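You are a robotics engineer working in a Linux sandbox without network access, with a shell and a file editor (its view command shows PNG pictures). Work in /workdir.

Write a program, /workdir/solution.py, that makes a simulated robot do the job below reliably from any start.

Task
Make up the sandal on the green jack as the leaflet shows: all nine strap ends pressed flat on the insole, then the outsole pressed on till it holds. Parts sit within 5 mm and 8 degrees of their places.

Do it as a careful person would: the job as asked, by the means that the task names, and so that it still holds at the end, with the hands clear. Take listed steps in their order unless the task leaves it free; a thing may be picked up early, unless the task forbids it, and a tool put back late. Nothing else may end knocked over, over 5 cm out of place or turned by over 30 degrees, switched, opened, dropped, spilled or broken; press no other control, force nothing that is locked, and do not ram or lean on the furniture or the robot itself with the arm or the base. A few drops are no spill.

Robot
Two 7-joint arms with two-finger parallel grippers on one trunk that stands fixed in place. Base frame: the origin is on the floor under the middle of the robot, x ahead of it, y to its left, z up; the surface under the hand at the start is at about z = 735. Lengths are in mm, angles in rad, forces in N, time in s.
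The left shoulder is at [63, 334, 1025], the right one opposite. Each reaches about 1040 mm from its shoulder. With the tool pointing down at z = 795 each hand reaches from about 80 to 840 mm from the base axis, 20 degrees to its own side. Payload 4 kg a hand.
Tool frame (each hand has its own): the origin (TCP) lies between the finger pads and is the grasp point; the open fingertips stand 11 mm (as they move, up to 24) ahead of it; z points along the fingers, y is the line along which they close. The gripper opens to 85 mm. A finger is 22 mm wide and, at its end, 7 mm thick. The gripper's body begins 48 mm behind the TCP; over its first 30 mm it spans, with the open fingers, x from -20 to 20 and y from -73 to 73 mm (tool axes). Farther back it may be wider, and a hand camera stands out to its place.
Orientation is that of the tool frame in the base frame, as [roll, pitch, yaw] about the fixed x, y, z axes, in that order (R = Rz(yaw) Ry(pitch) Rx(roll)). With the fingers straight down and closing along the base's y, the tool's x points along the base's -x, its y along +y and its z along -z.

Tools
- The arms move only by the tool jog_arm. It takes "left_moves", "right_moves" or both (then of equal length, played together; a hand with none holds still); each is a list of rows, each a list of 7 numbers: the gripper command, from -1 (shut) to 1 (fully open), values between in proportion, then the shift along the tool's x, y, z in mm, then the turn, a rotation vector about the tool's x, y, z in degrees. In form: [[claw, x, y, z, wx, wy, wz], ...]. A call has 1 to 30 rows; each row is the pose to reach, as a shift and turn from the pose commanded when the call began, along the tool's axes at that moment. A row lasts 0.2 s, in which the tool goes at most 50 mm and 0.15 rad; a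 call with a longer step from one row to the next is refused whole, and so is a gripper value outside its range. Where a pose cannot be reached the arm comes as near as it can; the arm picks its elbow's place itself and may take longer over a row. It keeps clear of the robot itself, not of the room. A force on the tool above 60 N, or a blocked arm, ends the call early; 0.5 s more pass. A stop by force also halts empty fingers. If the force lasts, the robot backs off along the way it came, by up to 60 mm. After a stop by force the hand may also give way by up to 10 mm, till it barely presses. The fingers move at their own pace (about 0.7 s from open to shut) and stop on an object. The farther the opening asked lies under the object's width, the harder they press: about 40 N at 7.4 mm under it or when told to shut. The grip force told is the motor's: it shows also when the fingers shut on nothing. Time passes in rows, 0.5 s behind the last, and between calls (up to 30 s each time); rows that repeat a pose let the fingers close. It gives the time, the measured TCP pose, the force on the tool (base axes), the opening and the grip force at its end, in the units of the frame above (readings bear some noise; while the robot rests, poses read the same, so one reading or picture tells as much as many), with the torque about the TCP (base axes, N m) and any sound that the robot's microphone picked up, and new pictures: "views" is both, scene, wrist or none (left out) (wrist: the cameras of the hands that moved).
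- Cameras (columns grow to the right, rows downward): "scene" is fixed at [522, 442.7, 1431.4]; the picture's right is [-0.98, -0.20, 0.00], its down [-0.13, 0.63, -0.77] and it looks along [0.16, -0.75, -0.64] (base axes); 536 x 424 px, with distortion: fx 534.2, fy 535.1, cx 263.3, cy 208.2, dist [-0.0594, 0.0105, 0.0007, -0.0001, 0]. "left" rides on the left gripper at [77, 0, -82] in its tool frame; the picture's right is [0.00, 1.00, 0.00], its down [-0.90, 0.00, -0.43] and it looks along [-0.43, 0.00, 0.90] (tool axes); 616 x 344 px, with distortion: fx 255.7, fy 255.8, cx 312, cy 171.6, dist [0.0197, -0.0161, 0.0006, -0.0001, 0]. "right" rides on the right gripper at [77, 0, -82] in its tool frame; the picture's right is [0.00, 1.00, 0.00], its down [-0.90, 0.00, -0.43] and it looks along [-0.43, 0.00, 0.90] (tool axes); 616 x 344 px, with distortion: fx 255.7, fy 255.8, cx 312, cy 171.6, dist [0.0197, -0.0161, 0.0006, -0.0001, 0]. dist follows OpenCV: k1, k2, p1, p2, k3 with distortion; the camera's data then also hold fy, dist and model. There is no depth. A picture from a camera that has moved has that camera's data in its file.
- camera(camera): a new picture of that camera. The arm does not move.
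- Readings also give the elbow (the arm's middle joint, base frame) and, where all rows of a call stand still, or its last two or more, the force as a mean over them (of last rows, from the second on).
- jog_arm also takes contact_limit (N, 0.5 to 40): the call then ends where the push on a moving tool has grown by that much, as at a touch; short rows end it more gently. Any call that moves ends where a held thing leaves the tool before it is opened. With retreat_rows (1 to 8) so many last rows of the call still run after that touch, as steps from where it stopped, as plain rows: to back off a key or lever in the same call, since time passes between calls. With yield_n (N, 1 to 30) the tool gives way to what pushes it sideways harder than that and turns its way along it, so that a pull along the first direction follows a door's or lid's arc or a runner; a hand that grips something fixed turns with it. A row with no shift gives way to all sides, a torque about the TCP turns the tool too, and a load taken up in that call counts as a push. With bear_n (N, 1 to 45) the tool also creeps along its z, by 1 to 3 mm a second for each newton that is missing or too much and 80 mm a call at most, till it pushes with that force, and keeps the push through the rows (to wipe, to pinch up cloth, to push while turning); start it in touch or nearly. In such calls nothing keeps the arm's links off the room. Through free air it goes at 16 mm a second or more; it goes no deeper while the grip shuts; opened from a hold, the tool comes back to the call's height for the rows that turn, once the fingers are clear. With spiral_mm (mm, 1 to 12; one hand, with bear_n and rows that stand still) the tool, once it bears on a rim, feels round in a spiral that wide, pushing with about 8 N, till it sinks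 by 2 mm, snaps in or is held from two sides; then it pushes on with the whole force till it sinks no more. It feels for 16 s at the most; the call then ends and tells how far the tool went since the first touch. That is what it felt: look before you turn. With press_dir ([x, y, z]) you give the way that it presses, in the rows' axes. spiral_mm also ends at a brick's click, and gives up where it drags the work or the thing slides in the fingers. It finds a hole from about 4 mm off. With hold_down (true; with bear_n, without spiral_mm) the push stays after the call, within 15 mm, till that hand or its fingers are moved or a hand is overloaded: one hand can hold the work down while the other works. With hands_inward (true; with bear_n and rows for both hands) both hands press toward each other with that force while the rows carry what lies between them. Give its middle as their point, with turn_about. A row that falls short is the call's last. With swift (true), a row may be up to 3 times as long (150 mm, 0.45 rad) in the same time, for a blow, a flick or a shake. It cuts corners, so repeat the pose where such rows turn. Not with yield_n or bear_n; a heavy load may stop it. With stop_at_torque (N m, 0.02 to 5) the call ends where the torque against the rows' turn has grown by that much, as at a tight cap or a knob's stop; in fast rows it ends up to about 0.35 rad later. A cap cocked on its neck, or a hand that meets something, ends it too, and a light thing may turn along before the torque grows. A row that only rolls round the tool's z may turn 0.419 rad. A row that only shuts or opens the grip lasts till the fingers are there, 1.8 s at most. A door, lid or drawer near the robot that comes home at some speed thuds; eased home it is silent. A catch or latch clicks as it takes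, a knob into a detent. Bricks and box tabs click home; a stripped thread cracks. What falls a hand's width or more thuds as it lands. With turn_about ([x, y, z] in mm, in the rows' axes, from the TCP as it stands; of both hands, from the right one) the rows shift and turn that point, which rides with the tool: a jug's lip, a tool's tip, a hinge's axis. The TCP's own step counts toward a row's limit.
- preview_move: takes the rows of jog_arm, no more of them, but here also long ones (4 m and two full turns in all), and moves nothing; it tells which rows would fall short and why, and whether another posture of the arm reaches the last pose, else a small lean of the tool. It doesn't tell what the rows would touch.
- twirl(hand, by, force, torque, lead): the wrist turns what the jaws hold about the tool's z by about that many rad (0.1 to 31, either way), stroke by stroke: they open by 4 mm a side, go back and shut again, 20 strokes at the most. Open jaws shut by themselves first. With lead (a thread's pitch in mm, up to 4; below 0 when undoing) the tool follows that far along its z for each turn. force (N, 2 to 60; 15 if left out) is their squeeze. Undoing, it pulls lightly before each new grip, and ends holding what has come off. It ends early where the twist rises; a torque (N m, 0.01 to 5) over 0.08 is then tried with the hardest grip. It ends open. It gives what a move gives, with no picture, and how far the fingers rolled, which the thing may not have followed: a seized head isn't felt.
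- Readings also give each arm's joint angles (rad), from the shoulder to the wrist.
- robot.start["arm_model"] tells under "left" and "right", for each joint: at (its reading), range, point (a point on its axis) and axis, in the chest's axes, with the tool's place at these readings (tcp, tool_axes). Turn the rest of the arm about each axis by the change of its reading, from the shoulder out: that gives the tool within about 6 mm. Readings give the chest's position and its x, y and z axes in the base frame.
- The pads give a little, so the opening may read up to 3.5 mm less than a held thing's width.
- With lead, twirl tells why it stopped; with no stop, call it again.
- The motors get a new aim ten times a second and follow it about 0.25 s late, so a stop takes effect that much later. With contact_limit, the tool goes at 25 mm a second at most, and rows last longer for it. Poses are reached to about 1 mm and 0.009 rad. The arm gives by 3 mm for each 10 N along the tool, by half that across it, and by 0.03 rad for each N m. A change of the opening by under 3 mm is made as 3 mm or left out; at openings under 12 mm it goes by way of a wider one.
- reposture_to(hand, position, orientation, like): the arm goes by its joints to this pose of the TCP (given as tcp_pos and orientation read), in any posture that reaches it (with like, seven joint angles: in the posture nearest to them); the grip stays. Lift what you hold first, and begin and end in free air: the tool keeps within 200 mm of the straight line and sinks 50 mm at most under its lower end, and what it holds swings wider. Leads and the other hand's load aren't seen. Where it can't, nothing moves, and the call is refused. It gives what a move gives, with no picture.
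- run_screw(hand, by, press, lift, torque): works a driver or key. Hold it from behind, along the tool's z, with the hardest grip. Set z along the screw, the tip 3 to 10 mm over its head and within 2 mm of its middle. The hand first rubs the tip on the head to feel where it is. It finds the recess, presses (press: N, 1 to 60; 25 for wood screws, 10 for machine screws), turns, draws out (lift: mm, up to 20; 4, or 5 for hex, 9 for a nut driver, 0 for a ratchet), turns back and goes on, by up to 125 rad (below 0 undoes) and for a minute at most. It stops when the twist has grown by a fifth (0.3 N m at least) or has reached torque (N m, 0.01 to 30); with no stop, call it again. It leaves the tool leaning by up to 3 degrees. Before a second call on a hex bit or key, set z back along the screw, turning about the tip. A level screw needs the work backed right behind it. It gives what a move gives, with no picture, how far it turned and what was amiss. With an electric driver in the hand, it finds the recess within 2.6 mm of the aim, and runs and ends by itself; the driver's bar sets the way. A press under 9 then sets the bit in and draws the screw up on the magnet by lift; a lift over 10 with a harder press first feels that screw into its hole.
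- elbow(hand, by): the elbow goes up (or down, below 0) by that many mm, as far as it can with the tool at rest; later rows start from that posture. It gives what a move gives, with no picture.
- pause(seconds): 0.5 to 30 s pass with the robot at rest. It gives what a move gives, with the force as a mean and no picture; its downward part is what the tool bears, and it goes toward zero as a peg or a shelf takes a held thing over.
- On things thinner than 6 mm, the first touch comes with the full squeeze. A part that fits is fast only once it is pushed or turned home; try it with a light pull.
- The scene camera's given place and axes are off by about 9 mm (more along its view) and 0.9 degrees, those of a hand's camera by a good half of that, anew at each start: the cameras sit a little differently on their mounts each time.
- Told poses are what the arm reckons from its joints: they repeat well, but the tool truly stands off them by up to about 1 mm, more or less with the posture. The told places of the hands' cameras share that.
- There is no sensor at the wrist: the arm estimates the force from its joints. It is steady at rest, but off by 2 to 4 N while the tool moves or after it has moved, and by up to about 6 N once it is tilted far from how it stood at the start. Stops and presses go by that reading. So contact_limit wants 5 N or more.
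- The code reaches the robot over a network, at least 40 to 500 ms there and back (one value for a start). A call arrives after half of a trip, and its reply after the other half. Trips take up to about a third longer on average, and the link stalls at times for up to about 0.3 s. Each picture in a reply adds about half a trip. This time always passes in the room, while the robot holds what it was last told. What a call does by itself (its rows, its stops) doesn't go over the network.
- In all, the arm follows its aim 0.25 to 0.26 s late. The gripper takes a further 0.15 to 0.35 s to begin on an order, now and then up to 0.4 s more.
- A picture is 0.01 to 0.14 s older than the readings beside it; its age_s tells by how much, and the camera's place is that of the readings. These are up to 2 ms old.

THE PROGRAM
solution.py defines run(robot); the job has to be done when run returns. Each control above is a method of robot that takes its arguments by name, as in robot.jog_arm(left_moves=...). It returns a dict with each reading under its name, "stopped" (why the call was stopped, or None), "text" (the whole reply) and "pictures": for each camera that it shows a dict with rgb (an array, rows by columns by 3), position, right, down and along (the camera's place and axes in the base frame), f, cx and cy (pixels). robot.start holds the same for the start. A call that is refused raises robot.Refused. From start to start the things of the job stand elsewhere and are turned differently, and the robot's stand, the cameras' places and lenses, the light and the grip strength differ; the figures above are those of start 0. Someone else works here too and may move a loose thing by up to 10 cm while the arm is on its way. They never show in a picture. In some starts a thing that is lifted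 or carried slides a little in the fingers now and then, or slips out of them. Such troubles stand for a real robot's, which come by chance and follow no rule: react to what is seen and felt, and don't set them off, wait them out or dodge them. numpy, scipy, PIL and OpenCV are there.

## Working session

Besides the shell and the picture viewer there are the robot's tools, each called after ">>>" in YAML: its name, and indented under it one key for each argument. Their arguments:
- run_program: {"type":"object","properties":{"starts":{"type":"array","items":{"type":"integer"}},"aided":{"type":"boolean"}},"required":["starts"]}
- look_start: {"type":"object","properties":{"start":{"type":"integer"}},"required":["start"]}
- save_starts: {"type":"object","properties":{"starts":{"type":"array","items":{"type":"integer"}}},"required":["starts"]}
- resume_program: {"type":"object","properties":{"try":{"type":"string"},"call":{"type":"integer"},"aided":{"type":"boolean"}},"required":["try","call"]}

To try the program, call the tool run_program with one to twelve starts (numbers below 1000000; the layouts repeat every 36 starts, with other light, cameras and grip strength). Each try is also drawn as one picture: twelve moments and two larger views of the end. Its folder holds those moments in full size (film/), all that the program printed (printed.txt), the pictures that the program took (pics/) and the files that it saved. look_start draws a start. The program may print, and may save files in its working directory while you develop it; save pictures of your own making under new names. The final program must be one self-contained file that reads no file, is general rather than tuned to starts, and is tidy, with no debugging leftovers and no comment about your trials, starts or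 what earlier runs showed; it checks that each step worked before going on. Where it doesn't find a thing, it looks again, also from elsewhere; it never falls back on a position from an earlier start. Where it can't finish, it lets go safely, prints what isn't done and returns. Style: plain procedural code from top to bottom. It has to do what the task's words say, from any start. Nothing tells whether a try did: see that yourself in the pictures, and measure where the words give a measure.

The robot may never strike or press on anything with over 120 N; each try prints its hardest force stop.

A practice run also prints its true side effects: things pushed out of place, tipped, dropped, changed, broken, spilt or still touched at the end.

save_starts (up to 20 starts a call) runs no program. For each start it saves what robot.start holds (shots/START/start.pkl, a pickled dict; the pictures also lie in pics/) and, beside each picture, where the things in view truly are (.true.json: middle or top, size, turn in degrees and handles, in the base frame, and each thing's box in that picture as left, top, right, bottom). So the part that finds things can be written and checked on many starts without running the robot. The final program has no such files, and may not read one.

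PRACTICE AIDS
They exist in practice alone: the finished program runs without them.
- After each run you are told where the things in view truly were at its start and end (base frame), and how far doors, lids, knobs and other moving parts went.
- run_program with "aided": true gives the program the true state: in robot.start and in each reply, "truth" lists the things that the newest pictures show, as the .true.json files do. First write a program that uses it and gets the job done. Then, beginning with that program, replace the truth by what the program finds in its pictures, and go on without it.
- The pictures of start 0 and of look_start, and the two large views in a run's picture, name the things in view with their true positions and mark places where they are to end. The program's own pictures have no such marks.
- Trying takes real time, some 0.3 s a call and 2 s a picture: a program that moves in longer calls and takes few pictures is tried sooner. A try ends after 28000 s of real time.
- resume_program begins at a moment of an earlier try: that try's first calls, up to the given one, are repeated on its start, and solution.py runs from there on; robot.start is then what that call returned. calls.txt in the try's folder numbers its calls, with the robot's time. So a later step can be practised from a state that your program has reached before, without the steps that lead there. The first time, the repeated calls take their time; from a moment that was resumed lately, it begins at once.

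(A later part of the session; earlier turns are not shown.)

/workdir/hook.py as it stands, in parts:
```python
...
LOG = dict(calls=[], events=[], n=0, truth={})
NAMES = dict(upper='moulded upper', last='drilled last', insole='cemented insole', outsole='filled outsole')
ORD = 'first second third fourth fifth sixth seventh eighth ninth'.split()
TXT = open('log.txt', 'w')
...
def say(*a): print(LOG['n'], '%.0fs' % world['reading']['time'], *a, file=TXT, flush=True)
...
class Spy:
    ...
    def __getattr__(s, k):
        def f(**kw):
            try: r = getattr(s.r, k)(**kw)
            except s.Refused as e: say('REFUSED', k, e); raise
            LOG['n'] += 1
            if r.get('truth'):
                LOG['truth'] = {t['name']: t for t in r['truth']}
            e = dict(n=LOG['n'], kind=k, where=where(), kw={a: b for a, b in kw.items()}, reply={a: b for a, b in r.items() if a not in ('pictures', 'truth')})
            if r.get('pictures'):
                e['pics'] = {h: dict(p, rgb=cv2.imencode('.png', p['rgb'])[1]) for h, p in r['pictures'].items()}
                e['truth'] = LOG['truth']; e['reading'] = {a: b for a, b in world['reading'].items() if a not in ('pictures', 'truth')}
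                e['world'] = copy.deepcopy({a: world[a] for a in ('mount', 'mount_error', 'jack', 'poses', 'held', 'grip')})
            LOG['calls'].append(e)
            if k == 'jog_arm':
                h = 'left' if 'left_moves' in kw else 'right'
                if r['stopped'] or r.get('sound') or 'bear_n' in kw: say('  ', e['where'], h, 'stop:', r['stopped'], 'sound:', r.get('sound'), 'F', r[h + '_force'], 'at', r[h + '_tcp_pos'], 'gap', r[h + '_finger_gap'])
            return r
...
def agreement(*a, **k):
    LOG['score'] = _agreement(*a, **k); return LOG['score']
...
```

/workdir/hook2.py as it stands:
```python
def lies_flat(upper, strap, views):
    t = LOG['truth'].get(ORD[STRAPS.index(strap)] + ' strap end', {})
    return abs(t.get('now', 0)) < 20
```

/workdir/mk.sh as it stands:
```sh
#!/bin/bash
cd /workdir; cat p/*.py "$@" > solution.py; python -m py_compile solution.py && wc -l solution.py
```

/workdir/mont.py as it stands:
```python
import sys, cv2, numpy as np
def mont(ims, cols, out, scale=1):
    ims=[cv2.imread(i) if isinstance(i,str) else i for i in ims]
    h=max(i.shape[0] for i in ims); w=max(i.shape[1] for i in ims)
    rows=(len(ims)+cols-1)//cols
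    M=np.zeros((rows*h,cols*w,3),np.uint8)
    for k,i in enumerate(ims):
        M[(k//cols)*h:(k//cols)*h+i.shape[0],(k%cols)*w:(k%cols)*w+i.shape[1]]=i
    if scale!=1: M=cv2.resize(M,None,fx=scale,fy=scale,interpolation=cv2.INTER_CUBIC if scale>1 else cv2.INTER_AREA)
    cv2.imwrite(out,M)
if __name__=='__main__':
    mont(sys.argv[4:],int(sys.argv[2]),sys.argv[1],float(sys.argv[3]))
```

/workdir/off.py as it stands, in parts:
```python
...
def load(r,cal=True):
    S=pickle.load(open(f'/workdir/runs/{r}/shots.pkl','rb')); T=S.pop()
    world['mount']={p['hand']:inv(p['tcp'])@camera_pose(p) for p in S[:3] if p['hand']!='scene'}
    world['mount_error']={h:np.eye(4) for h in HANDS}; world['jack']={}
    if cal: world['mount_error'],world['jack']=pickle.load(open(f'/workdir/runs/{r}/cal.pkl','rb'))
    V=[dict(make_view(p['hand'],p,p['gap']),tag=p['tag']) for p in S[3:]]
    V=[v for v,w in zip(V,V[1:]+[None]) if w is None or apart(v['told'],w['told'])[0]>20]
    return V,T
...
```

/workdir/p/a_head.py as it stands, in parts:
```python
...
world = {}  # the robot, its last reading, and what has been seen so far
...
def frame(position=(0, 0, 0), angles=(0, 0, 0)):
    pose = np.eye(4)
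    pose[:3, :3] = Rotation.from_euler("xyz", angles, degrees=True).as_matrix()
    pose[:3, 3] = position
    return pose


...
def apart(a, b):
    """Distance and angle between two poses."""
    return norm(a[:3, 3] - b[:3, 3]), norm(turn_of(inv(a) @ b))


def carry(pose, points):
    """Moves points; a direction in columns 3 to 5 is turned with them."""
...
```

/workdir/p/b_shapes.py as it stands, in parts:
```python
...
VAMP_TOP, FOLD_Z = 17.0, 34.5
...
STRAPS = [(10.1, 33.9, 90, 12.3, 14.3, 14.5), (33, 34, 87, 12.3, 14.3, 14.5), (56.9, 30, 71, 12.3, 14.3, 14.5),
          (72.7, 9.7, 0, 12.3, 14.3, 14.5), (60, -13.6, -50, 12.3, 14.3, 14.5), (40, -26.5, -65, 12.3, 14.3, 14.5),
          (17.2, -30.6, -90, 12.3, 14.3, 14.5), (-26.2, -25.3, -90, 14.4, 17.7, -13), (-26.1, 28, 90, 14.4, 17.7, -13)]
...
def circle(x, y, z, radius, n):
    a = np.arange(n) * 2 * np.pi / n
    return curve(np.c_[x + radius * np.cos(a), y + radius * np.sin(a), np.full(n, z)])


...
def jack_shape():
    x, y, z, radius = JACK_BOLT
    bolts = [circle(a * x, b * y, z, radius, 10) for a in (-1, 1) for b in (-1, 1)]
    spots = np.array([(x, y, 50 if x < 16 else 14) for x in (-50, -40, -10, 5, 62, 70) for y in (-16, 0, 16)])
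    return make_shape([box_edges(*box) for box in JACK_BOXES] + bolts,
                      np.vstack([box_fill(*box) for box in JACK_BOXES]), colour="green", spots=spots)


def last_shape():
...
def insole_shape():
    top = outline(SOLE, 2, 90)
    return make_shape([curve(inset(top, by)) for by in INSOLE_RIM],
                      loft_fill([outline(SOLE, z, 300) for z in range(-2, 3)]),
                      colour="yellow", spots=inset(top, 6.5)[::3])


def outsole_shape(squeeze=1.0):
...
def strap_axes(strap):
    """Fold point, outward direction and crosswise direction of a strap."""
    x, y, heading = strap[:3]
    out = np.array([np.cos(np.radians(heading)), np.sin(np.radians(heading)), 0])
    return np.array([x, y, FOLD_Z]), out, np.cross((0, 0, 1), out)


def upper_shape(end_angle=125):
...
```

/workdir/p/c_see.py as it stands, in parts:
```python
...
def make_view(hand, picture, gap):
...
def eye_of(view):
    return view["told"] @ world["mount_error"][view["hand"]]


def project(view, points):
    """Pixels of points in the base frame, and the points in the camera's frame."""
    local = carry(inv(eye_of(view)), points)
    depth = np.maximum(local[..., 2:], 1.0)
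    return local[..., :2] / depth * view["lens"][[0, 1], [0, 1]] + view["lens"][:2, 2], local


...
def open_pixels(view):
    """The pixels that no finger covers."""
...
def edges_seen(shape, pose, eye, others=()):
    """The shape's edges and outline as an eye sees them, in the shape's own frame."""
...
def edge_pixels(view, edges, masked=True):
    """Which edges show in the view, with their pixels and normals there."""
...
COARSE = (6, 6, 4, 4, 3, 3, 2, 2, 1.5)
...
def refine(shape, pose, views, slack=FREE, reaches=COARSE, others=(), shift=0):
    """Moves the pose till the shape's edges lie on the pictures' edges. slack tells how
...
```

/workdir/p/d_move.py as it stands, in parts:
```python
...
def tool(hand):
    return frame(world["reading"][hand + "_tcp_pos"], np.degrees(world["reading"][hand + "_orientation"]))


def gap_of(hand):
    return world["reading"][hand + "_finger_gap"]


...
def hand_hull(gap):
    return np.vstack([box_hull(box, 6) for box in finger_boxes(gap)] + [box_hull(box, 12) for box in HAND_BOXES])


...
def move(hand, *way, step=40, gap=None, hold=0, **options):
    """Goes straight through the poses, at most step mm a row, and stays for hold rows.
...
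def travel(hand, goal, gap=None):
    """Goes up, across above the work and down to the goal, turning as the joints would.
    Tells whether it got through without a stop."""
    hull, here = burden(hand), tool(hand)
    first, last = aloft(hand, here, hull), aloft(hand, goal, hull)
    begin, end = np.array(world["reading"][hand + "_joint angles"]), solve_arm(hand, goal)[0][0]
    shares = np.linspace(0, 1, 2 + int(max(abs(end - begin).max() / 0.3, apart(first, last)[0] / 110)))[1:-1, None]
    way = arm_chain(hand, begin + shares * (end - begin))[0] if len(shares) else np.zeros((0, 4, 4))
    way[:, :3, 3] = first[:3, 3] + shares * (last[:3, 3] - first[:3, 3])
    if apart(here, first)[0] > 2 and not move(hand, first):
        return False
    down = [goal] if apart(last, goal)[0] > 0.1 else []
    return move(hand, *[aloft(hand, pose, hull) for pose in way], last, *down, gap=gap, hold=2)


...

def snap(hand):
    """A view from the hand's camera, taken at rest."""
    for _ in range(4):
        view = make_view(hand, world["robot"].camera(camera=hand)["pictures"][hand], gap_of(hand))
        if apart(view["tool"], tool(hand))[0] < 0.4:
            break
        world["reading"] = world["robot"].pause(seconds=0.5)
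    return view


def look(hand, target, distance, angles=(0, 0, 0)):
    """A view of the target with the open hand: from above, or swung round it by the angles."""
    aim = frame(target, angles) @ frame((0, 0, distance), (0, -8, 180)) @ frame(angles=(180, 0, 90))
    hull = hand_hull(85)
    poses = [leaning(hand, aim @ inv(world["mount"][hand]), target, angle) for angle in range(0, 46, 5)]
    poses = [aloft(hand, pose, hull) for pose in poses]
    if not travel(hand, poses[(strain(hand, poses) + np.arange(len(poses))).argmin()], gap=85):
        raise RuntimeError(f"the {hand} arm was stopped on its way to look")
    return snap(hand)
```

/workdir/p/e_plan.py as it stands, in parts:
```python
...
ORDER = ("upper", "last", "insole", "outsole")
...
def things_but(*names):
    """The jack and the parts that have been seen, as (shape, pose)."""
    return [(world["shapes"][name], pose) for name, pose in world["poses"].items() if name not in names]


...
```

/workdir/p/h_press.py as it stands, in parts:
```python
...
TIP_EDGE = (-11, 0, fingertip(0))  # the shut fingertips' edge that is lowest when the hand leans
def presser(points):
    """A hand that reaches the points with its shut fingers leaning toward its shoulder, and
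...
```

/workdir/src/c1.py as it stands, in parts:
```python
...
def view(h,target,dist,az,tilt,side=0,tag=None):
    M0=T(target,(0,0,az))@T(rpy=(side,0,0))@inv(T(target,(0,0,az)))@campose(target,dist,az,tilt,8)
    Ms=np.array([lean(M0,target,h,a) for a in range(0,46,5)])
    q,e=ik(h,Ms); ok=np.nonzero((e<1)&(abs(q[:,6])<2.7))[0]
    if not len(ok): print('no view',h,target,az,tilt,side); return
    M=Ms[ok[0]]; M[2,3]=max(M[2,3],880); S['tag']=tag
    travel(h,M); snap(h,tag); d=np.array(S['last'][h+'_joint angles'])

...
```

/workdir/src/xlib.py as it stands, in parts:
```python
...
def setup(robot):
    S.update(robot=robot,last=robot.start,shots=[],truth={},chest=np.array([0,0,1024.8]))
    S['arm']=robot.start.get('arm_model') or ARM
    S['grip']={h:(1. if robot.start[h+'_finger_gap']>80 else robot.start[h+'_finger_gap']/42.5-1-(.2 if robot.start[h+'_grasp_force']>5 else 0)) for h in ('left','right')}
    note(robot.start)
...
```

```bash
cd /workdir; cat > rv.py <<'E'
import glob,pickle,time,sys,os
for f in sorted(glob.glob('/workdir/p/[a-h]_*.py')): exec(compile(open(f).read(),f,'exec'))
from mont import mont
np.set_printoptions(precision=1,suppress=True,linewidth=190)
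def six(M): return np.r_[M[:3,3],Rotation.from_matrix(M[:3,:3]).as_euler('xyz',degrees=True)]
NAMES=dict(upper='moulded upper',last='drilled last',insole='cemented insole',outsole='filled outsole')
ORD='first second third fourth fifth sixth seventh eighth ninth'.split()
def shapes(): world['shapes']=dict(jack=jack_shape(),upper=upper_shape(),last=last_shape(),insole=insole_shape(),outsole=outsole_shape())
def true_pose(T,n):
    if NAMES[n] not in T: return None
    t=T[NAMES[n]]; M=frame(t['centre'],(0,0,t['yaw']))
    if n=='upper':
        A=[(0,0,0)];B=[t['centre']]
        for o,s in zip(ORD,STRAPS):
            if o+' strap end' in T: A.append((s[0],s[1],34.5)); B.append(T[o+' strap end']['pivot'])
        if len(A)>3:
            A,B=np.array(A),np.array(B); M[:3,:3]=Rotation.align_vectors(B-B.mean(0),A-A.mean(0))[0].as_matrix(); M[:3,3]=B.mean(0)-M[:3,:3]@A.mean(0)
    return M
def calls(r): return pickle.load(open(glob.glob(f'/workdir/runs/{r}*/calls.pkl')[0],'rb'))
def rgb(e): return cv2.imdecode(list(e['pics'].values())[0]['rgb'],1)
def view_of(e):
    world.update(e['world']); world['reading']=e['reading']; h,p=list(e['pics'].items())[0]
    return make_view(h,dict(p,rgb=rgb(e)),e['reading'][h+'_finger_gap'])
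def pics(C,key=''): return [e for e in C if 'pics' in e and key in e['where']]
def bright(im): return np.clip(255*(im/(np.percentile(im,99.5)+1))**.8,0,255).astype(np.uint8)
def plain(E,cols=3,scale=.7,out='v/a.png'):
    ims=[]
    for e in E:
        im=bright(rgb(e)[:,:,::-1]).copy(); cv2.putText(im,f"{e['n']} {e['where'][-28:]}",(5,22),0,.7,(0,0,255),2); ims.append(im)
    mont(ims,cols,out,scale)
def draw(view,things,C,half,out=450,lab='',others=(),dots=True):
    uv,l=project(view,np.array(C,float)); r=half*256/l[2]; s=out/(2*r); M=np.array([[s,0,out/2-s*uv[0]],[0,s,out/2-s*uv[1]]])
    im=cv2.warpAffine(view['tone'][:,:,::-1].copy(),M,(out,out),flags=cv2.INTER_CUBIC); im=(np.maximum(im,0)/12)**2-4; im=bright(np.maximum(im,0))
    if dots: fr=cv2.warpAffine(open_pixels(view),M,(out,out)); im[fr==0,0]=120
    for sh,P in things if dots else ():
        for u in edge_pixels(view,carry(P,edges_seen(sh,P,eye_of(view)[:3,3],others)))[1]*s+M[:,2]:
            if abs(u).max()<3000: cv2.circle(im,(int(u[0]*16),int(u[1]*16)),13,(255,0,255),-1,cv2.LINE_AA,4)
    cv2.putText(im,str(lab),(5,22),0,.7,(0,0,255),2); return im
def rd(e,h):
    r=e['reply']; return r.get(h+'_tcp_pos'),r.get(h+'_force'),r.get(h+'_finger_gap'),r.get(h+'_grasp_force'),(r['stopped'] or '')[:70]
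shapes()
E
export OMP_NUM_THREADS=1 OPENBLAS_NUM_THREADS=1; python - <<'E'
from rv import *
C=calls('021')
plain([e for e in pics(C) if e['n']>378 or 'held' in e['where'] and e['n'] in (128,137,169,178,222)],3,.7)
for e in C[377:403]:
    if e['kind']!='camera': print(e['n'],e['where'][-25:],len(e['kw'].get('right_moves',[])),*rd(e,'right'))
E
```

```text
378 bond/place/take/travel 17 [734.2, -111.5, 804.7] [0.9, 1.3, -2.9] 74.5 0.0 
380 bond/place/take/settle 3 [734.6, -111.7, 789.7] [0.7, 1.1, -0.5] 74.5 0.1 
381 bond/place/take 7 [736.6, -111.5, 760.0] [0.5, 0.4, -1.1] 74.5 0.1 
382 bond/place/take 6 [736.5, -111.0, 760.2] [0.4, 1.2, -0.9] 40.9 37.1 stopped in row 3 (right hand): the held thing left the tool; the comma
383 bond/place/take 4 [735.9, -111.0, 790.7] [0.0, 1.2, -3.3] 38.8 48.7 
384 bond/place/lay/travel 4 [726.9, -115.2, 910.3] [1.5, 0.7, -2.6] 38.8 48.1 
385 bond/place/lay/travel 17 [596.8, -220.1, 913.2] [0.6, 0.9, -1.0] 38.8 48.3 
387 ace/lay/look_at_held/snap 0 [596.9, -220.1, 913.2] [0.6, 0.9, -1.0] 38.8 48.5 
389 ace/lay/look_at_held/snap 0 [596.9, -220.1, 913.2] [0.6, 0.8, -1.0] 38.8 48.7 
391 ace/lay/look_at_held/snap 0 [596.9, -220.1, 913.2] [0.5, 0.8, -1.0] 38.8 48.5 
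393 ace/lay/look_at_held/snap 0 [596.9, -220.1, 913.2] [0.6, 0.9, -1.1] 38.8 48.8 
394 bond/place/lay 3 [593.1, -229.7, 944.3] [1.7, 1.5, -2.1] 38.8 48.3 
395 bond/place/lay 5 [592.8, -229.5, 914.4] [0.1, 1.4, -0.7] 38.8 47.8 
397 bond/place/lay/settle 3 [593.1, -233.2, 906.9] [0.1, 1.0, -1.4] 38.8 47.7 
398 bond/place/lay/settle 2 [592.2, -231.6, 907.2] [0.2, 0.2, -1.0] 38.8 48.3 
399 bond/place/lay/settle 2 [592.3, -231.4, 905.9] [-0.7, 0.2, -1.1] 38.8 48.1 
400 bond/place/lay 5 [592.7, -230.7, 888.8] [-0.6, 2.4, 1.1] 57.6 50.4 stopped in row 5 (right hand): the force on the tool changed by as muc
402 clear_off/travel 1 [592.4, -232.6, 921.2] [0.5, 0.8, -1.7] 58.0 51.0 
403 clear_off/travel 26 [726.1, -104.0, 780.9] [-0.6, 1.6, -0.8] 58.0 50.7 
```

View /workdir/v/a.png

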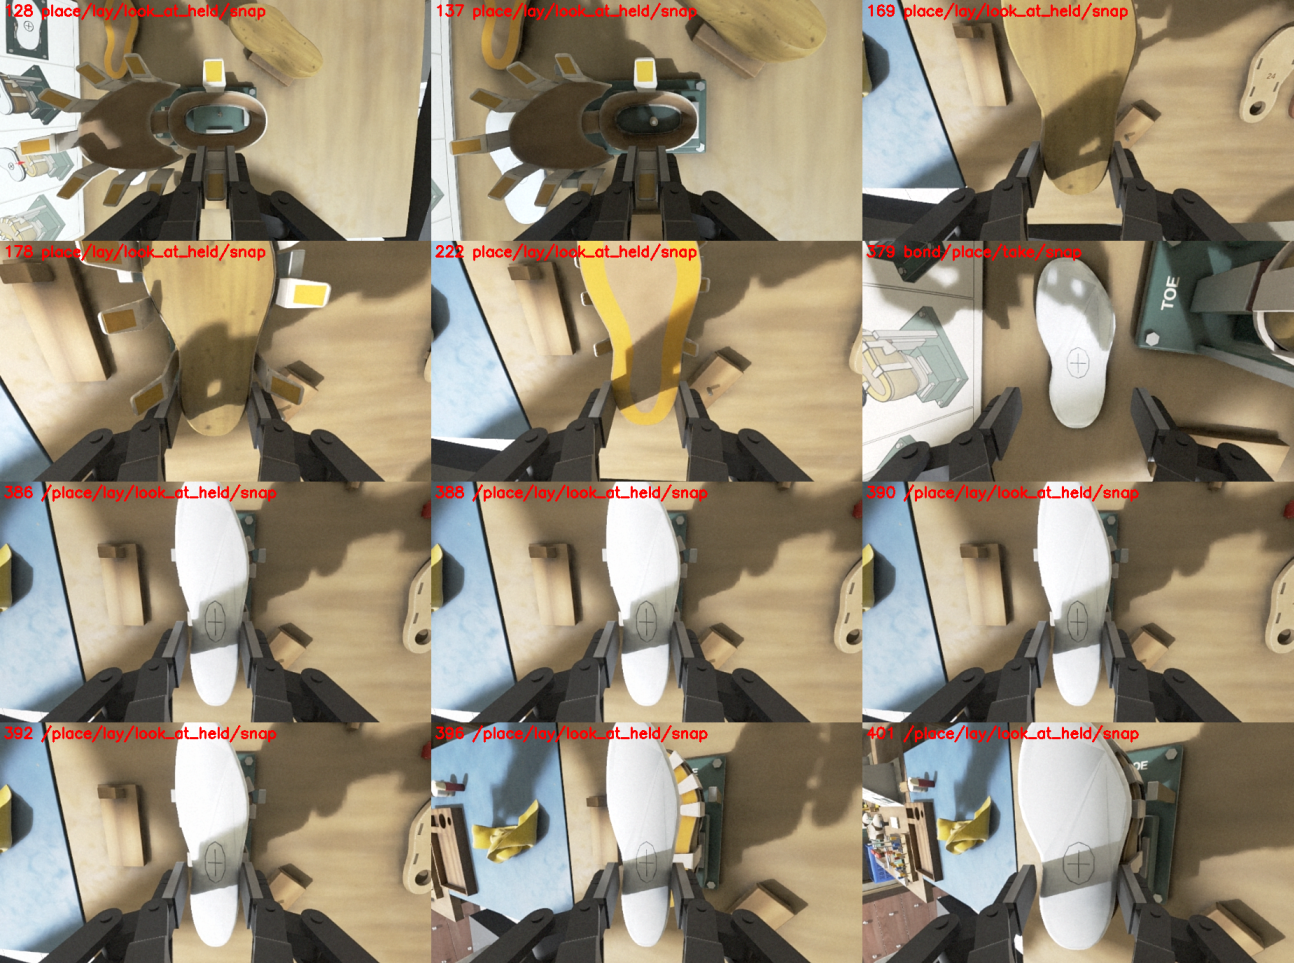

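```bash
cd /workdir; export OMP_NUM_THREADS=1 OPENBLAS_NUM_THREADS=1; python - <<'E'
from rv import *
C=calls('021')
d=[]
for e in pics(C):
    v=view_of(e); d.append(apart(v['tool'],tool(v['hand'])))
print(np.percentile(d,[10,50,90,100],axis=0).T*10)
e=[e for e in pics(C) if e['n']==386][0]; v=view_of(e); P=true_pose(e['truth'],'outsole'); ims=[]
for s in (.6,.64,.68,.72,.76):
    sh=outsole_shape(s); Q=refine(sh,P,[v],(8,8,.1,.1,.1,8),(8,8)+COARSE); print(s,agreement(sh,Q,[v]),six(inv(P)@Q))
    if s in(.64,.68): ims.append(draw(v,[(sh,Q)],P[:3,3],85,lab=s))
for e in pics(C,'held'):
    v=view_of(e); n,hold=world['held'][v['hand']]
    if n!='outsole':
        P=true_pose(e['truth'],n); sh=world['shapes'][n]; print(n,e['n'],six(inv(P)@v['tool']@hold),[six(inv(P)@refine(sh,v['tool']@hold,[v],sl,(8,8,6)+COARSE,things_but(n))) for sl in ((4,.3,.3,.1,.5,.5),)])
        if e['n'] in (133,172,232): ims.append(draw(v,[(sh,P)],P[:3,3],85,lab=n))
mont(ims,3,'v/a.png')
E
cat > resume.py <<'E'
import sys,pickle,glob,base64,zlib
r,n=sys.argv[1],int(sys.argv[2])
C=pickle.load(open(glob.glob(f'runs/{r}*/calls.pkl')[0],'rb'))
e=[e for e in C if 'pics' in e and e['n']<=n][-1]; W=e['world']
W['arm']=pickle.load(open('shots/0/start.pkl','rb'))['arm_model']
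for c in C:
    if c['n']<=n:
        for h in('left','right'):
            if h+'_moves' in c['kw']: W['grip'][h]=c['kw'][h+'_moves'][-1][0]
print(f'''
import base64
def begin(robot):
    world.update(pickle.loads(base64.b64decode({base64.b64encode(pickle.dumps(W))!r})))
    world.update(robot=robot, reading=robot.start, chest=np.array([0,0,1024.8])); LOG['n']={n}
    world["shapes"] = dict(jack=jack_shape(), upper=upper_shape(), last=last_shape(), insole=insole_shape(), outsole=outsole_shape())
    world["reading"]=robot.pause(seconds=.5)
''')
E
sed -n '260,264p' runs/021_start9/calls.txt | cut -c1-150
```

```text
[[2.5 4.5 5.6 6.6]
 [0.6 1.  1.5 1.8]]
0.6 0.4422744650618233 [ 0.   0.6  0.   0.  -0.   1.1]
0.64 0.605125314446119 [ 0.5  0.   0.   0.  -0.   0.3]
0.68 0.43085087504334346 [ 0.7  0.2 -0.  -0.   0.   1.1]
0.72 0.22882057787359852 [ 0.9  0.4  0.  -0.   0.  -0.1]
0.76 0.23457893564524787 [ 0.9 -0.7 -0.  -0.   0.  -0.2]
upper 128 [ 0.3 -0.4 -0.3 -1.  -0.3 -0.5] [array([ 0.5, -0.2, -0.8, -0.9, -0.3, -0.3])]
upper 131 [ 0.4 -0.  -1.1  0.5  0.3  0.4] [array([ 0.3, -0. , -1.1,  0.5,  0.4,  0.4])]
upper 133 [ 0.6 -0.1 -1.2  0.4  0.   0.4] [array([ 0.5, -0.1, -1.2,  0.4,  0.1,  0.3])]
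upper 137 [ 0.5 -0.3 -1.3  0.1  0.4  0.3] [array([ 0.5, -0.3, -1.2,  0.1,  0.3,  0.4])]
last 169 [ 0.1 -0.1  0.4  0.3 -0.3 -1. ] [array([ 1.7, -0.7,  0. ,  0.3, -1. ,  0.2])]
last 172 [ 0.1 -0.6 -1.9 -0.  -0.1  0.9] [array([ 0.1, -0.5, -1.9, -0. ,  0.1,  1. ])]
last 178 [ 0.7  0.7 -1.8  0.4 -0.4  0.4] [array([ 0.4,  1. , -1.7,  0.4, -0.7, -0. ])]
insole 222 [-0.9  0.6 -0.9  0.1  0.1 -0.7] [array([-0.6, -0.2, -1.4,  0.1,  0.2,  0. ])]
insole 225 [-0.7  0.3 -2.2  0.  -0.1 -0.6] [array([-0.8,  0.3, -2.1,  0. , -0.1, -0.6])]
insole 227 [-0.7  0.3 -2.   0.  -0.2 -0.6] [array([-0.7,  0.4, -1.9,  0. , -0.1, -0.6])]
insole 229 [-0.7  0.3 -2.   0.  -0.2 -0.6] [array([-0.7,  0.4, -1.9,  0. , -0.1, -0.6])]
insole 231 [-0.7  0.3 -2.   0.  -0.2 -0.6] [array([-0.7,  0.3, -1.9,  0. , -0.1, -0.6])]
insole 238 [-0.9 -0.4 -2.3  0.2 -0.2 -0.5] [array([-0.8, -0.4, -2.2,  0.2,  0.2, -0.4])]
insole 240 [-1.  -0.4 -2.3  0.2 -0.1 -0.5] [array([-1. , -0.4, -2.2,  0.2,  0.2, -0.4])]
insole 242 [-1.  -0.4 -2.3  0.2 -0.1 -0.5] [array([-1. , -0.4, -2.3,  0.2,  0.2, -0.4])]
insole 244 [-1.  -0.4 -2.3  0.2 -0.1 -0.5] [array([-1. , -0.4, -2.3,  0.2,  0.2, -0.4])]
260 347.7 s pause
261 347.8 s camera
262 349.0 s pause
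263 351.5 s jog_arm
264 351.6 s camera
```

View /workdir/v/a.png

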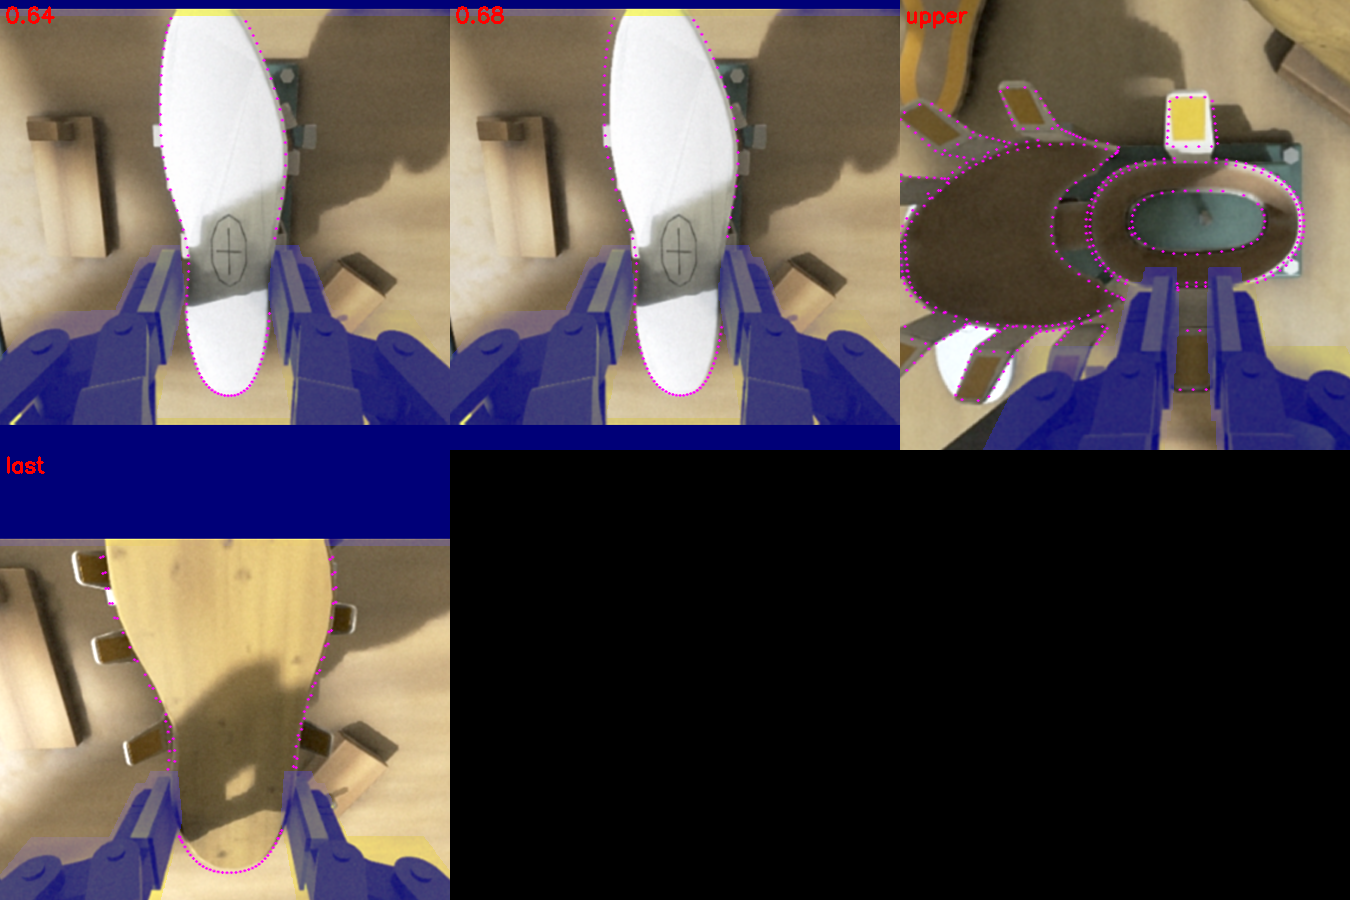

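```bash
cd /workdir; python - <<'E'
s=open('p/d_move.py').read()
a=s.index('def snap'); b=s.index('def look(')
s=s[:a]+'''def snap(hand):
    return make_view(hand, world["robot"].camera(camera=hand)["pictures"][hand], gap_of(hand))


'''+s[b:]
s=s.replace("gap=gap, hold=2)","gap=gap, hold=3)")
open('p/d_move.py','w').write(s)
E
python resume.py 021 262 > res.py; cat > x.py <<'E'
def short():
    T=LOG['truth']; return ' '.join(f"{n[0]}{T[NAMES[n]]['centre']}{T[NAMES[n]]['yaw']}/{T[NAMES[n]]['tilt']}" for n in ORDER[:3]).replace('.0','')
def _run(robot):
    begin(robot); upper=world['poses']['upper']
    hand, stance = presser([carry(upper, strap_axes(strap)[0]) + (20, 0, 24) for strap in STRAPS])
    snap(hand); say(short())
    travel(hand, frame(carry(upper, (0, 0, FOLD_Z + 35))) @ stance, gap=0)
    for k in range(9):
        hinge, out, _ = strap_axes(STRAPS[k]); hinge, out = carry(upper, hinge), upper[:3, :3] @ out
        tips = carry(stance, hand_hull(0)); lead = (tips[tips[:, 2] < 15] @ -out).max()
        at=lambda outward, height: frame(hinge + outward * out + (0, 0, height)) @ stance
        move(hand, at(lead + 14, 24), step=25); move(hand, at(lead + 14, 5), step=8, hold=1)
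        for o,h,st in ((-7,5,6),(-7,-2,2.5),(-7,24,10)):
            move(hand,at(o,h),step=st,hold=3*(h<0)); say(k,h,short(),world['reading'][hand+'_force'],[int(LOG['truth'].get(x + ' strap end', {}).get('now',-9)) for x in ORD])
E
./mk.sh hook.py hook2.py res.py x.py
```

```text
1306 solution.py
```

>>> resume_program:
  try: "021_start9"
  call: 262
  aided: true

```text
start 9: the program ran to its end; ended at 419 s after 48 calls; force stops 0; side effects: none; picture: runs/022_start9/film.png
truly, at the start (base frame, mm): moulded upper middle [516.0, -135.0, 766.0], turned -122.0 degrees; drilled last middle [534.0, -333.0, 786.0], turned -25.0 degrees; cemented insole middle [782.0, -316.0, 749.0], turned -89.0 degrees; filled outsole middle [745.0, -134.0, 742.0], turned -73.0 degrees; ninth strap end middle [507.0, -122.0, 823.0], turned to 125.0 degrees (shut 0.0, open 125.0); first strap end middle [492.0, -154.0, 814.0], turned to 125.0 degrees (shut 0.0, open 125.0); second strap end middle [480.0, -172.0, 806.0], turned to 125.0 degrees (shut 0.0, open 125.0); eighth strap end middle [485.0, -87.0, 774.0], turned to 125.0 degrees (shut 0.0, open 125.0); peg block middle [513.0, -324.0, 753.0], turned -25.0 degrees; third strap end middle [467.0, -190.0, 794.0], turned to 125.0 degrees (shut 0.0, open 125.0); seventh strap end middle [463.0, -120.0, 755.0], turned to 125.0 degrees (shut 0.0, open 125.0); sixth strap end middle [453.0, -142.0, 750.0], turned to 125.0 degrees (shut 0.0, open 125.0); fourth strap end middle [449.0, -192.0, 769.0], turned to 125.0 degrees (shut 0.0, open 125.0); fifth strap end middle [447.0, -166.0, 753.0], turned to 125.0 degrees (shut 0.0, open 125.0); left footbed middle [643.0, -515.0, 750.0], turned 10.0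 degrees; rib rest middle [642.0, -515.0, 741.0], turned 10.0 degrees
truly, at the end (base frame, mm): moulded upper middle [624.0, -215.0, 819.0], turned 11.0 degrees; drilled last middle [622.0, -213.0, 816.0], turned 11.0 degrees; cemented insole middle [619.0, -214.0, 850.0], turned 9.0 degrees; filled outsole middle [745.0, -134.0, 742.0], turned -73.0 degrees; ninth strap end middle [595.0, -201.0, 854.0], turned to 0.2 degrees (shut 0.0, open 125.0); first strap end middle [629.0, -187.0, 854.0], turned to 0.2 degrees (shut 0.0, open 125.0); eighth strap end middle [601.0, -236.0, 854.0], turned to 0.2 degrees (shut 0.0, open 125.0); second strap end middle [651.0, -183.0, 854.0], turned to 0.2 degrees (shut 0.0, open 125.0); seventh strap end middle [645.0, -234.0, 854.0], turned to 0.2 degrees (shut 0.0, open 125.0); sixth strap end middle [664.0, -227.0, 854.0], turned to 0.2 degrees (shut 0.0, open 125.0); third strap end middle [673.0, -182.0, 854.0], turned to 0.2 degrees (shut 0.0, open 125.0); fifth strap end middle [680.0, -212.0, 854.0], turned to 0.2 degrees (shut 0.0, open 125.0); fourth strap end middle [686.0, -193.0, 854.0], turned to 0.2 degrees (shut 0.0, open 125.0); toe rest middle [578.0, -69.0, 753.0], turned 10.0 degrees; peg block middle [512.0, -324.0, 753.0], turned -25.0 degrees; rib rest middle [781.0, -316.0, 741.0], turned -89.0 degrees
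truly, parts that move: ninth strap end turns from 0 (shut) to 125 (open) degrees: 125 at the start, -1.6 to 125 on the way, 0.2 at the end; first strap end turns from 0 (shut) to 125 (open) degrees: 125 at the start, -1 to 125 on the way, 0.2 at the end; second strap end turns from 0 (shut) to 125 (open) degrees: 125 at the start, -0.6 to 141.3 on the way, 0.2 at the end; eighth strap end turns from 0 (shut) to 125 (open) degrees: 125 at the start, -0.9 to 125 on the way, 0.2 at the end; third strap end turns from 0 (shut) to 125 (open) degrees: 125 at the start, -0.5 to 125 on the way, 0.2 at the end; seventh strap end turns from 0 (shut) to 125 (open) degrees: 125 at the start, -0.5 to 125 on the way, 0.2 at the end; sixth strap end turns from 0 (shut) to 125 (open) degrees: 125 at the start, -0.5 to 125 on the way, 0.2 at the end; fourth strap end turns from 0 (shut) to 125 (open) degrees: 125 at the start, -0.2 to 125 on the way, 0.2 at the end
```

```bash
cd /workdir; cut -c1-190 runs/022_start9/log.txt
```

```text
263 351s presser right [180.  -15.   11.9]
264 351s u[625, -215, 819]10/0 l[622, -214, 817]9/0 i[623, -214, 850]8/0
268 358s 0 5 u[623, -216, 819]9/1 l[622, -214, 816]9/0 i[623, -214, 850]8/0 [-0.9, 2.8, -2.1] [22, 141, 125, 125, 125, 125, 125, 125, 125]
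269 360s 0 -2 u[623, -215, 820]9/1 l[622, -214, 817]9/0 i[622, -214, 850]8/0 [-0.5, 1.3, 4.1] [-1, 141, 125, 125, 125, 125, 125, 125, 125]
270 361s 0 24 u[623, -216, 819]9/0 l[622, -214, 816]9/0 i[622, -214, 850]8/0 [0.4, 0.7, -1.9] [0, 141, 125, 125, 125, 125, 125, 125, 125]
273 365s 1 5 u[623, -216, 820]9/2 l[622, -214, 816]9/0 i[622, -214, 850]8/0 [-0.2, 2.6, 0.2] [0, 21, 125, 125, 125, 125, 125, 125, 125]
274 367s 1 -2 u[623, -216, 820]9/2 l[622, -214, 817]9/1 i[623, -214, 850]8/1 [-0.9, 0.9, 2.9] [0, 0, 125, 125, 125, 125, 125, 125, 125]
275 368s 1 24 u[623, -216, 820]10/1 l[622, -214, 816]9/0 i[622, -214, 850]8/0 [0.7, 1.9, -1.2] [0, 0, 125, 125, 125, 125, 125, 125, 125]
278 373s 2 5 u[623, -215, 819]8/1 l[622, -214, 816]8/0 i[622, -214, 850]8/0 [1.0, 2.9, 0.2] [0, 0, 25, 125, 125, 125, 125, 125, 125]
279 374s 2 -2 u[623, -216, 820]9/2 l[622, -214, 817]9/1 i[622, -214, 850]8/1 [1.0, 2.1, 4.1] [0, 0, 0, 125, 125, 125, 125, 125, 125]
280 376s 2 24 u[623, -216, 819]9/0 l[622, -214, 816]9/0 i[621, -215, 850]8/0 [-0.3, 1.8, -2.0] [0, 0, 0, 125, 125, 125, 125, 125, 125]
283 379s 3 5 u[623, -216, 819]10/0 l[622, -214, 816]10/0 i[621, -214, 850]9/0 [0.7, 1.7, -1.5] [0, 0, 0, 26, 125, 125, 125, 125, 125]
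284 381s 3 -2 u[623, -215, 820]10/2 l[623, -213, 817]9/1 i[622, -214, 850]9/1 [1.9, 1.6, 2.4] [0, 0, 0, 0, 125, 125, 125, 125, 125]
285 382s 3 24 u[623, -215, 819]9/0 l[622, -214, 816]9/0 i[621, -214, 850]9/0 [0.3, 0.4, -2.2] [0, 0, 0, 0, 125, 125, 125, 125, 125]
288 387s 4 5 u[623, -215, 819]12/0 l[622, -212, 816]11/0 i[621, -213, 850]11/0 [1.1, -0.3, 0.2] [0, 0, 0, 0, 30, 125, 125, 125, 125]
289 389s 4 -2 u[623, -214, 820]11/2 l[622, -212, 817]11/1 i[621, -213, 850]10/1 [2.8, 1.7, 3.0] [0, 0, 0, 0, 0, 125, 125, 125, 125]
290 390s 4 24 u[623, -214, 819]11/1 l[622, -212, 816]11/0 i[620, -213, 850]10/0 [0.7, 1.2, -2.3] [0, 0, 0, 0, 0, 125, 125, 125, 125]
293 394s 5 5 u[623, -215, 819]12/0 l[622, -212, 816]11/0 i[620, -213, 850]10/0 [1.5, 0.2, -0.9] [0, 0, 0, 0, 0, 20, 125, 125, 125]
294 396s 5 -2 u[623, -214, 820]11/2 l[622, -212, 817]11/1 i[621, -213, 850]10/1 [0.7, 0.8, 3.1] [0, 0, 0, 0, 0, 0, 125, 125, 125]
295 397s 5 24 u[623, -214, 819]11/0 l[622, -212, 816]11/0 i[620, -213, 850]10/0 [-0.3, 0.7, -1.9] [0, 0, 0, 0, 0, 0, 125, 125, 125]
298 401s 6 5 u[624, -215, 819]11/0 l[622, -212, 816]11/0 i[620, -213, 850]10/0 [0.5, -0.3, -1.1] [0, 0, 0, 0, 0, 0, 0, 125, 125]
299 403s 6 -2 u[624, -215, 819]11/1 l[622, -212, 816]11/0 i[620, -213, 850]10/0 [-1.3, 1.2, 2.3] [0, 0, 0, 0, 0, 0, 0, 125, 125]
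300 404s 6 24 u[623, -215, 819]11/0 l[622, -212, 816]11/0 i[620, -213, 850]10/0 [0.6, 1.6, -1.6] [0, 0, 0, 0, 0, 0, 0, 125, 125]
303 409s 7 5 u[625, -215, 819]10/0 l[622, -212, 816]10/0 i[620, -213, 850]9/0 [0.2, -0.1, -0.9] [0, 0, 0, 0, 0, 0, 0, 21, 125]
304 411s 7 -2 u[624, -215, 819]10/0 l[622, -212, 816]10/0 i[620, -213, 850]9/0 [-0.1, 0.5, 3.8] [0, 0, 0, 0, 0, 0, 0, 0, 125]
305 412s 7 24 u[624, -215, 819]10/0 l[622, -212, 816]10/0 i[620, -213, 850]9/0 [-0.5, 1.0, -2.9] [0, 0, 0, 0, 0, 0, 0, 0, 125]
308 416s 8 5 u[625, -215, 819]11/0 l[622, -213, 816]11/0 i[619, -214, 850]9/0 [0.4, 2.4, -0.5] [0, 0, 0, 0, 0, 0, 0, 0, 19]
309 418s 8 -2 u[624, -215, 819]11/0 l[622, -213, 816]11/0 i[619, -214, 850]9/0 [0.5, 1.0, 4.4] [0, 0, 0, 0, 0, 0, 0, 0, -1]
310 419s 8 24 u[624, -215, 819]11/0 l[622, -213, 816]11/0 i[619, -214, 850]9/0 [0.3, -0.1, -1.9] [0, 0, 0, 0, 0, 0, 0, 0, 0]
310 419s END u[ 6.9 -1.5 85.1  0.7] l[ 5.4  0.8 81.7  0.8] i[  2.3   0.4 115.7  -1.2] [0.2, 0.2, 0.2, 0.2, 0.2, 0.2, 0.2, 0.2, 0.2] cpu 1.57173114
```

```bash
cd /workdir; cat > x.py <<'E'
def short():
    T=LOG['truth']; return ' '.join(f"{n[0]}{T[NAMES[n]]['centre']}{T[NAMES[n]]['yaw']}/{T[NAMES[n]]['tilt']}" for n in ORDER[:3]).replace('.0','')
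def _run(robot):
    begin(robot); upper=world['poses']['upper']
    hand, stance = presser([carry(upper, strap_axes(strap)[0]) + (20, 0, 24) for strap in STRAPS])
    snap(hand); say(short(),six(upper))
    travel(hand, frame(carry(upper, (0, 0, FOLD_Z + 35))) @ stance, gap=0)
    for k in range(9):
        hinge, out, across = strap_axes(STRAPS[k]); hinge, out, across = carry(upper, hinge), upper[:3, :3] @ out, upper[:3,:3]@across
        hinge=hinge-3.5*across*(across@stance[:3,0])
        tips = carry(stance, hand_hull(0)); lead = (tips[tips[:, 2] < 15] @ -out).max()
        at=lambda outward, height: frame(hinge + outward * out + (0, 0, height)) @ stance
        move(hand, at(lead + 14, 24), step=25); move(hand, at(lead + 14, 6), step=8, hold=1)
        move(hand,at(-7,6),step=5); L=[]
        now=lambda:LOG['truth'][ORD[k] + ' strap end']['now']
        for h in np.arange(6,-3,-1):
            move(hand,at(-7,h)); L.append((round(float(carry(tool(hand),TIP_EDGE)[2]-hinge[2]),1),now()))
            if now()<1: break
        move(hand,at(-7,24),step=10); say(k,L,short(),[int(LOG['truth'].get(x + ' strap end', {}).get('now',-9)) for x in ORD])
E
./mk.sh hook.py hook2.py res.py x.py
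```

```text
1311 solution.py
```

>>> resume_program:
  try: "021_start9"
  call: 262
  aided: true

```text
start 9: the program ran to its end; ended at 441 s after 84 calls; force stops 0; side effects: none; picture: runs/023_start9/film.png
truly, at the start (base frame, mm): moulded upper middle [516.0, -135.0, 766.0], turned -122.0 degrees; drilled last middle [534.0, -333.0, 786.0], turned -25.0 degrees; cemented insole middle [782.0, -316.0, 749.0], turned -89.0 degrees; filled outsole middle [745.0, -134.0, 742.0], turned -73.0 degrees; ninth strap end middle [507.0, -122.0, 823.0], turned to 125.0 degrees (shut 0.0, open 125.0); first strap end middle [492.0, -154.0, 814.0], turned to 125.0 degrees (shut 0.0, open 125.0); second strap end middle [480.0, -172.0, 806.0], turned to 125.0 degrees (shut 0.0, open 125.0); eighth strap end middle [485.0, -87.0, 774.0], turned to 125.0 degrees (shut 0.0, open 125.0); peg block middle [513.0, -324.0, 753.0], turned -25.0 degrees; third strap end middle [467.0, -190.0, 794.0], turned to 125.0 degrees (shut 0.0, open 125.0); seventh strap end middle [463.0, -120.0, 755.0], turned to 125.0 degrees (shut 0.0, open 125.0); sixth strap end middle [453.0, -142.0, 750.0], turned to 125.0 degrees (shut 0.0, open 125.0); fourth strap end middle [449.0, -192.0, 769.0], turned to 125.0 degrees (shut 0.0, open 125.0); fifth strap end middle [447.0, -166.0, 753.0], turned to 125.0 degrees (shut 0.0, open 125.0); left footbed middle [643.0, -515.0, 750.0], turned 10.0 degrees; rib rest middle [642.0, -515.0, 741.0], turned 10.0 degrees
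truly, at the end (base frame, mm): moulded upper middle [624.0, -215.0, 819.0], turned 12.0 degrees; drilled last middle [622.0, -213.0, 816.0], turned 11.0 degrees; cemented insole middle [621.0, -214.0, 850.0], turned 11.0 degrees; filled outsole middle [745.0, -134.0, 742.0], turned -73.0 degrees; ninth strap end middle [594.0, -201.0, 854.0], turned to 0.2 degrees (shut 0.0, open 125.0); first strap end middle [628.0, -187.0, 854.0], turned to 0.2 degrees (shut 0.0, open 125.0); eighth strap end middle [602.0, -237.0, 854.0], turned to 0.2 degrees (shut 0.0, open 125.0); second strap end middle [650.0, -183.0, 854.0], turned to 0.2 degrees (shut 0.0, open 125.0); seventh strap end middle [645.0, -235.0, 854.0], turned to 0.2 degrees (shut 0.0, open 125.0); sixth strap end middle [664.0, -227.0, 854.0], turned to 0.2 degrees (shut 0.0, open 125.0); third strap end middle [672.0, -182.0, 854.0], turned to 0.2 degrees (shut 0.0, open 125.0); fifth strap end middle [680.0, -212.0, 854.0], turned to 0.2 degrees (shut 0.0, open 125.0); fourth strap end middle [686.0, -193.0, 854.0], turned to 0.2 degrees (shut 0.0, open 125.0); toe rest middle [578.0, -69.0, 753.0], turned 10.0 degrees; peg block middle [512.0, -324.0, 753.0], turned -25.0 degrees; rib rest middle [781.0, -316.0, 741.0], turned -89.0 degrees
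truly, parts that move: ninth strap end turns from 0 (shut) to 125 (open) degrees: 125 at the start, -0.6 to 125 on the way, 0.2 at the end; first strap end turns from 0 (shut) to 125 (open) degrees: 125 at the start, 0.2 to 125 on the way, 0.2 at the end; second strap end turns from 0 (shut) to 125 (open) degrees: 125 at the start, -0 to 125 on the way, 0.2 at the end; eighth strap end turns from 0 (shut) to 125 (open) degrees: 125 at the start, -0.3 to 125 on the way, 0.2 at the end; third strap end turns from 0 (shut) to 125 (open) degrees: 125 at the start, 0.2 to 125 on the way, 0.2 at the end; seventh strap end turns from 0 (shut) to 125 (open) degrees: 125 at the start, -1 to 125 on the way, 0.2 at the end; sixth strap end turns from 0 (shut) to 125 (open) degrees: 125 at the start, -1.4 to 125 on the way, 0.2 at the end; fourth strap end turns from 0 (shut) to 125 (open) degrees: 125 at the start, 0 to 125 on the way, 0.2 at the end
```

```bash
cd /workdir; cut -c1-290 runs/023_start9/log.txt
```

```text
263 351s presser right [180.  -15.   11.9]
264 351s u[625, -215, 819]10/0 l[622, -214, 817]9/0 i[623, -214, 850]8/0 [ 624.2 -215.7  818.9    0.     0.4   10.1]
274 363s 0 [(5.9, 23.0), (5.1, 20.4), (3.9, 14.8), (2.4, 1.4), (2.2, 0.2)] u[623, -216, 819]10/0 l[622, -214, 816]9/0 i[623, -215, 850]9/0 [0, 125, 125, 125, 125, 125, 125, 125, 125]
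283 373s 1 [(6.4, 26.7), (4.8, 18.3), (3.2, 13.5), (3.9, 17.6), (1.1, -0.0)] u[623, -215, 819]9/0 l[622, -214, 816]9/0 i[622, -214, 850]9/0 [0, 0, 125, 125, 125, 125, 125, 125, 125]
293 384s 2 [(6.4, 31.3), (4.7, 21.0), (3.9, 21.3), (3.1, 17.2), (1.8, 11.3), (1.6, 0.7)] u[623, -216, 819]9/0 l[622, -214, 816]9/0 i[622, -215, 850]9/0 [0, 0, 0, 125, 125, 125, 125, 125, 125]
304 395s 3 [(6.3, 39.7), (5.0, 33.4), (4.5, 31.9), (2.3, 20.9), (2.6, 22.0), (0.9, 12.5), (0.0, 0.0)] u[623, -216, 819]9/0 l[622, -214, 816]9/0 i[621, -215, 850]9/0 [0, 0, 0, 0, 125, 125, 125, 125, 125]
311 403s 4 [(5.7, 28.0), (6.1, 33.2), (2.8, 0.7)] u[623, -215, 819]11/0 l[622, -213, 816]11/0 i[621, -214, 850]11/0 [0, 0, 0, 0, 0, 125, 125, 125, 125]
319 412s 5 [(6.3, 32.6), (5.4, 26.0), (4.1, 19.1), (1.7, -1.4)] u[623, -214, 819]11/0 l[622, -213, 816]11/0 i[621, -214, 850]11/0 [0, 0, 0, 0, 0, 0, 125, 125, 125]
327 421s 6 [(5.6, 26.6), (5.2, 24.0), (4.4, 20.0), (1.9, -1.0)] u[623, -214, 819]10/0 l[622, -213, 816]11/0 i[621, -214, 850]10/0 [0, 0, 0, 0, 0, 0, 0, 125, 125]
337 431s 7 [(5.5, 26.5), (5.4, 26.0), (3.6, 15.0), (2.6, 11.6), (3.0, 13.0), (0.9, -0.3)] u[624, -214, 819]10/0 l[622, -212, 816]10/0 i[621, -214, 850]10/0 [0, 0, 0, 0, 0, 0, 0, 0, 125]
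346 441s 8 [(6.2, 25.4), (5.1, 20.3), (4.2, 17.0), (2.9, 10.5), (1.1, -0.6)] u[624, -215, 819]12/0 l[622, -213, 816]11/0 i[621, -214, 850]11/0 [0, 0, 0, 0, 0, 0, 0, 0, 0]
346 441s END u[ 6.7 -1.7 85.1  1.6] l[ 5.4  0.8 81.7  0.8] i[  4.3   0.  115.7   0.8] [0.2, 0.2, 0.2, 0.2, 0.2, 0.2, 0.2, 0.2, 0.2] cpu 1.548503904
```

```bash
cd /workdir; export OMP_NUM_THREADS=1 OPENBLAS_NUM_THREADS=1; python - <<'E'
from rv import *
for r in ('012','013','014','015','016'):
    S=pickle.load(open(f'runs/{r}_start29/shots.pkl','rb')); L=[]
    for p in S:
        a=tuple(int(t['now']) for t in (p.get('truth') or []) if 'strap end' in t['name'])
        if a and a not in L: L.append(a)
    print(r,L)
C=calls('021'); E=pics(C,'fold_ends'); print([e['n'] for e in E]); ims=[]
for e in E:
    if e['n'] in (319,321,323,325,347,349,351) or 1:
        v=view_of(e); P=true_pose(e['truth'],'upper'); ims.append((e['n'],draw(v,[],carry(P,(10,0,34)),85,600,e['n'],dots=False)))
seen=[]; out=[]
for n,im in ims:
    if 316<n<326 or n>344: out.append(im)
mont(out[:6],3,'v/a.png',.8)
E
```

```text
012 [(125, 125, 125, 125, 125, 125, 125), (0, 125, 125, 125, 125, 125, 125, 125), (125, 125, 125, 125, 125), (0, 125, 0, 0, 0, 125, 0), (0, 0, 0, 0, 0, 0, 0, 0, 0)]
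013 [(0, 0, 0, 0, 0, 0, 0, 0), (0, 0, 0, 0, 0, 0, 0, 0, 0), (-1, 0, 0, 0, 0, 0, 0, 0)]
014 [(0, 125, 125, 125, 125, 125, 125), (0, 0, 125, 0, 0, 125, 125, 125), (0, 0, 0, 0, 0, 0), (0, 0, 0, 0, 0, 0, 0, 0, 0)]
015 [(0, 0, 0, 0, 0, 0, 0, 0, 0), (0, 0, 0, 0, 0, 0, 0, 0)]
016 [(0, 0, 0, 0, 0, 0, 0, 0, 0), (-1, 0, 0, 0, 0, 0, 0, 0, 0)]
[264, 266, 268, 270, 272, 274, 319, 321, 323, 325, 327, 329, 331, 333, 336, 338, 347, 349, 351]
```

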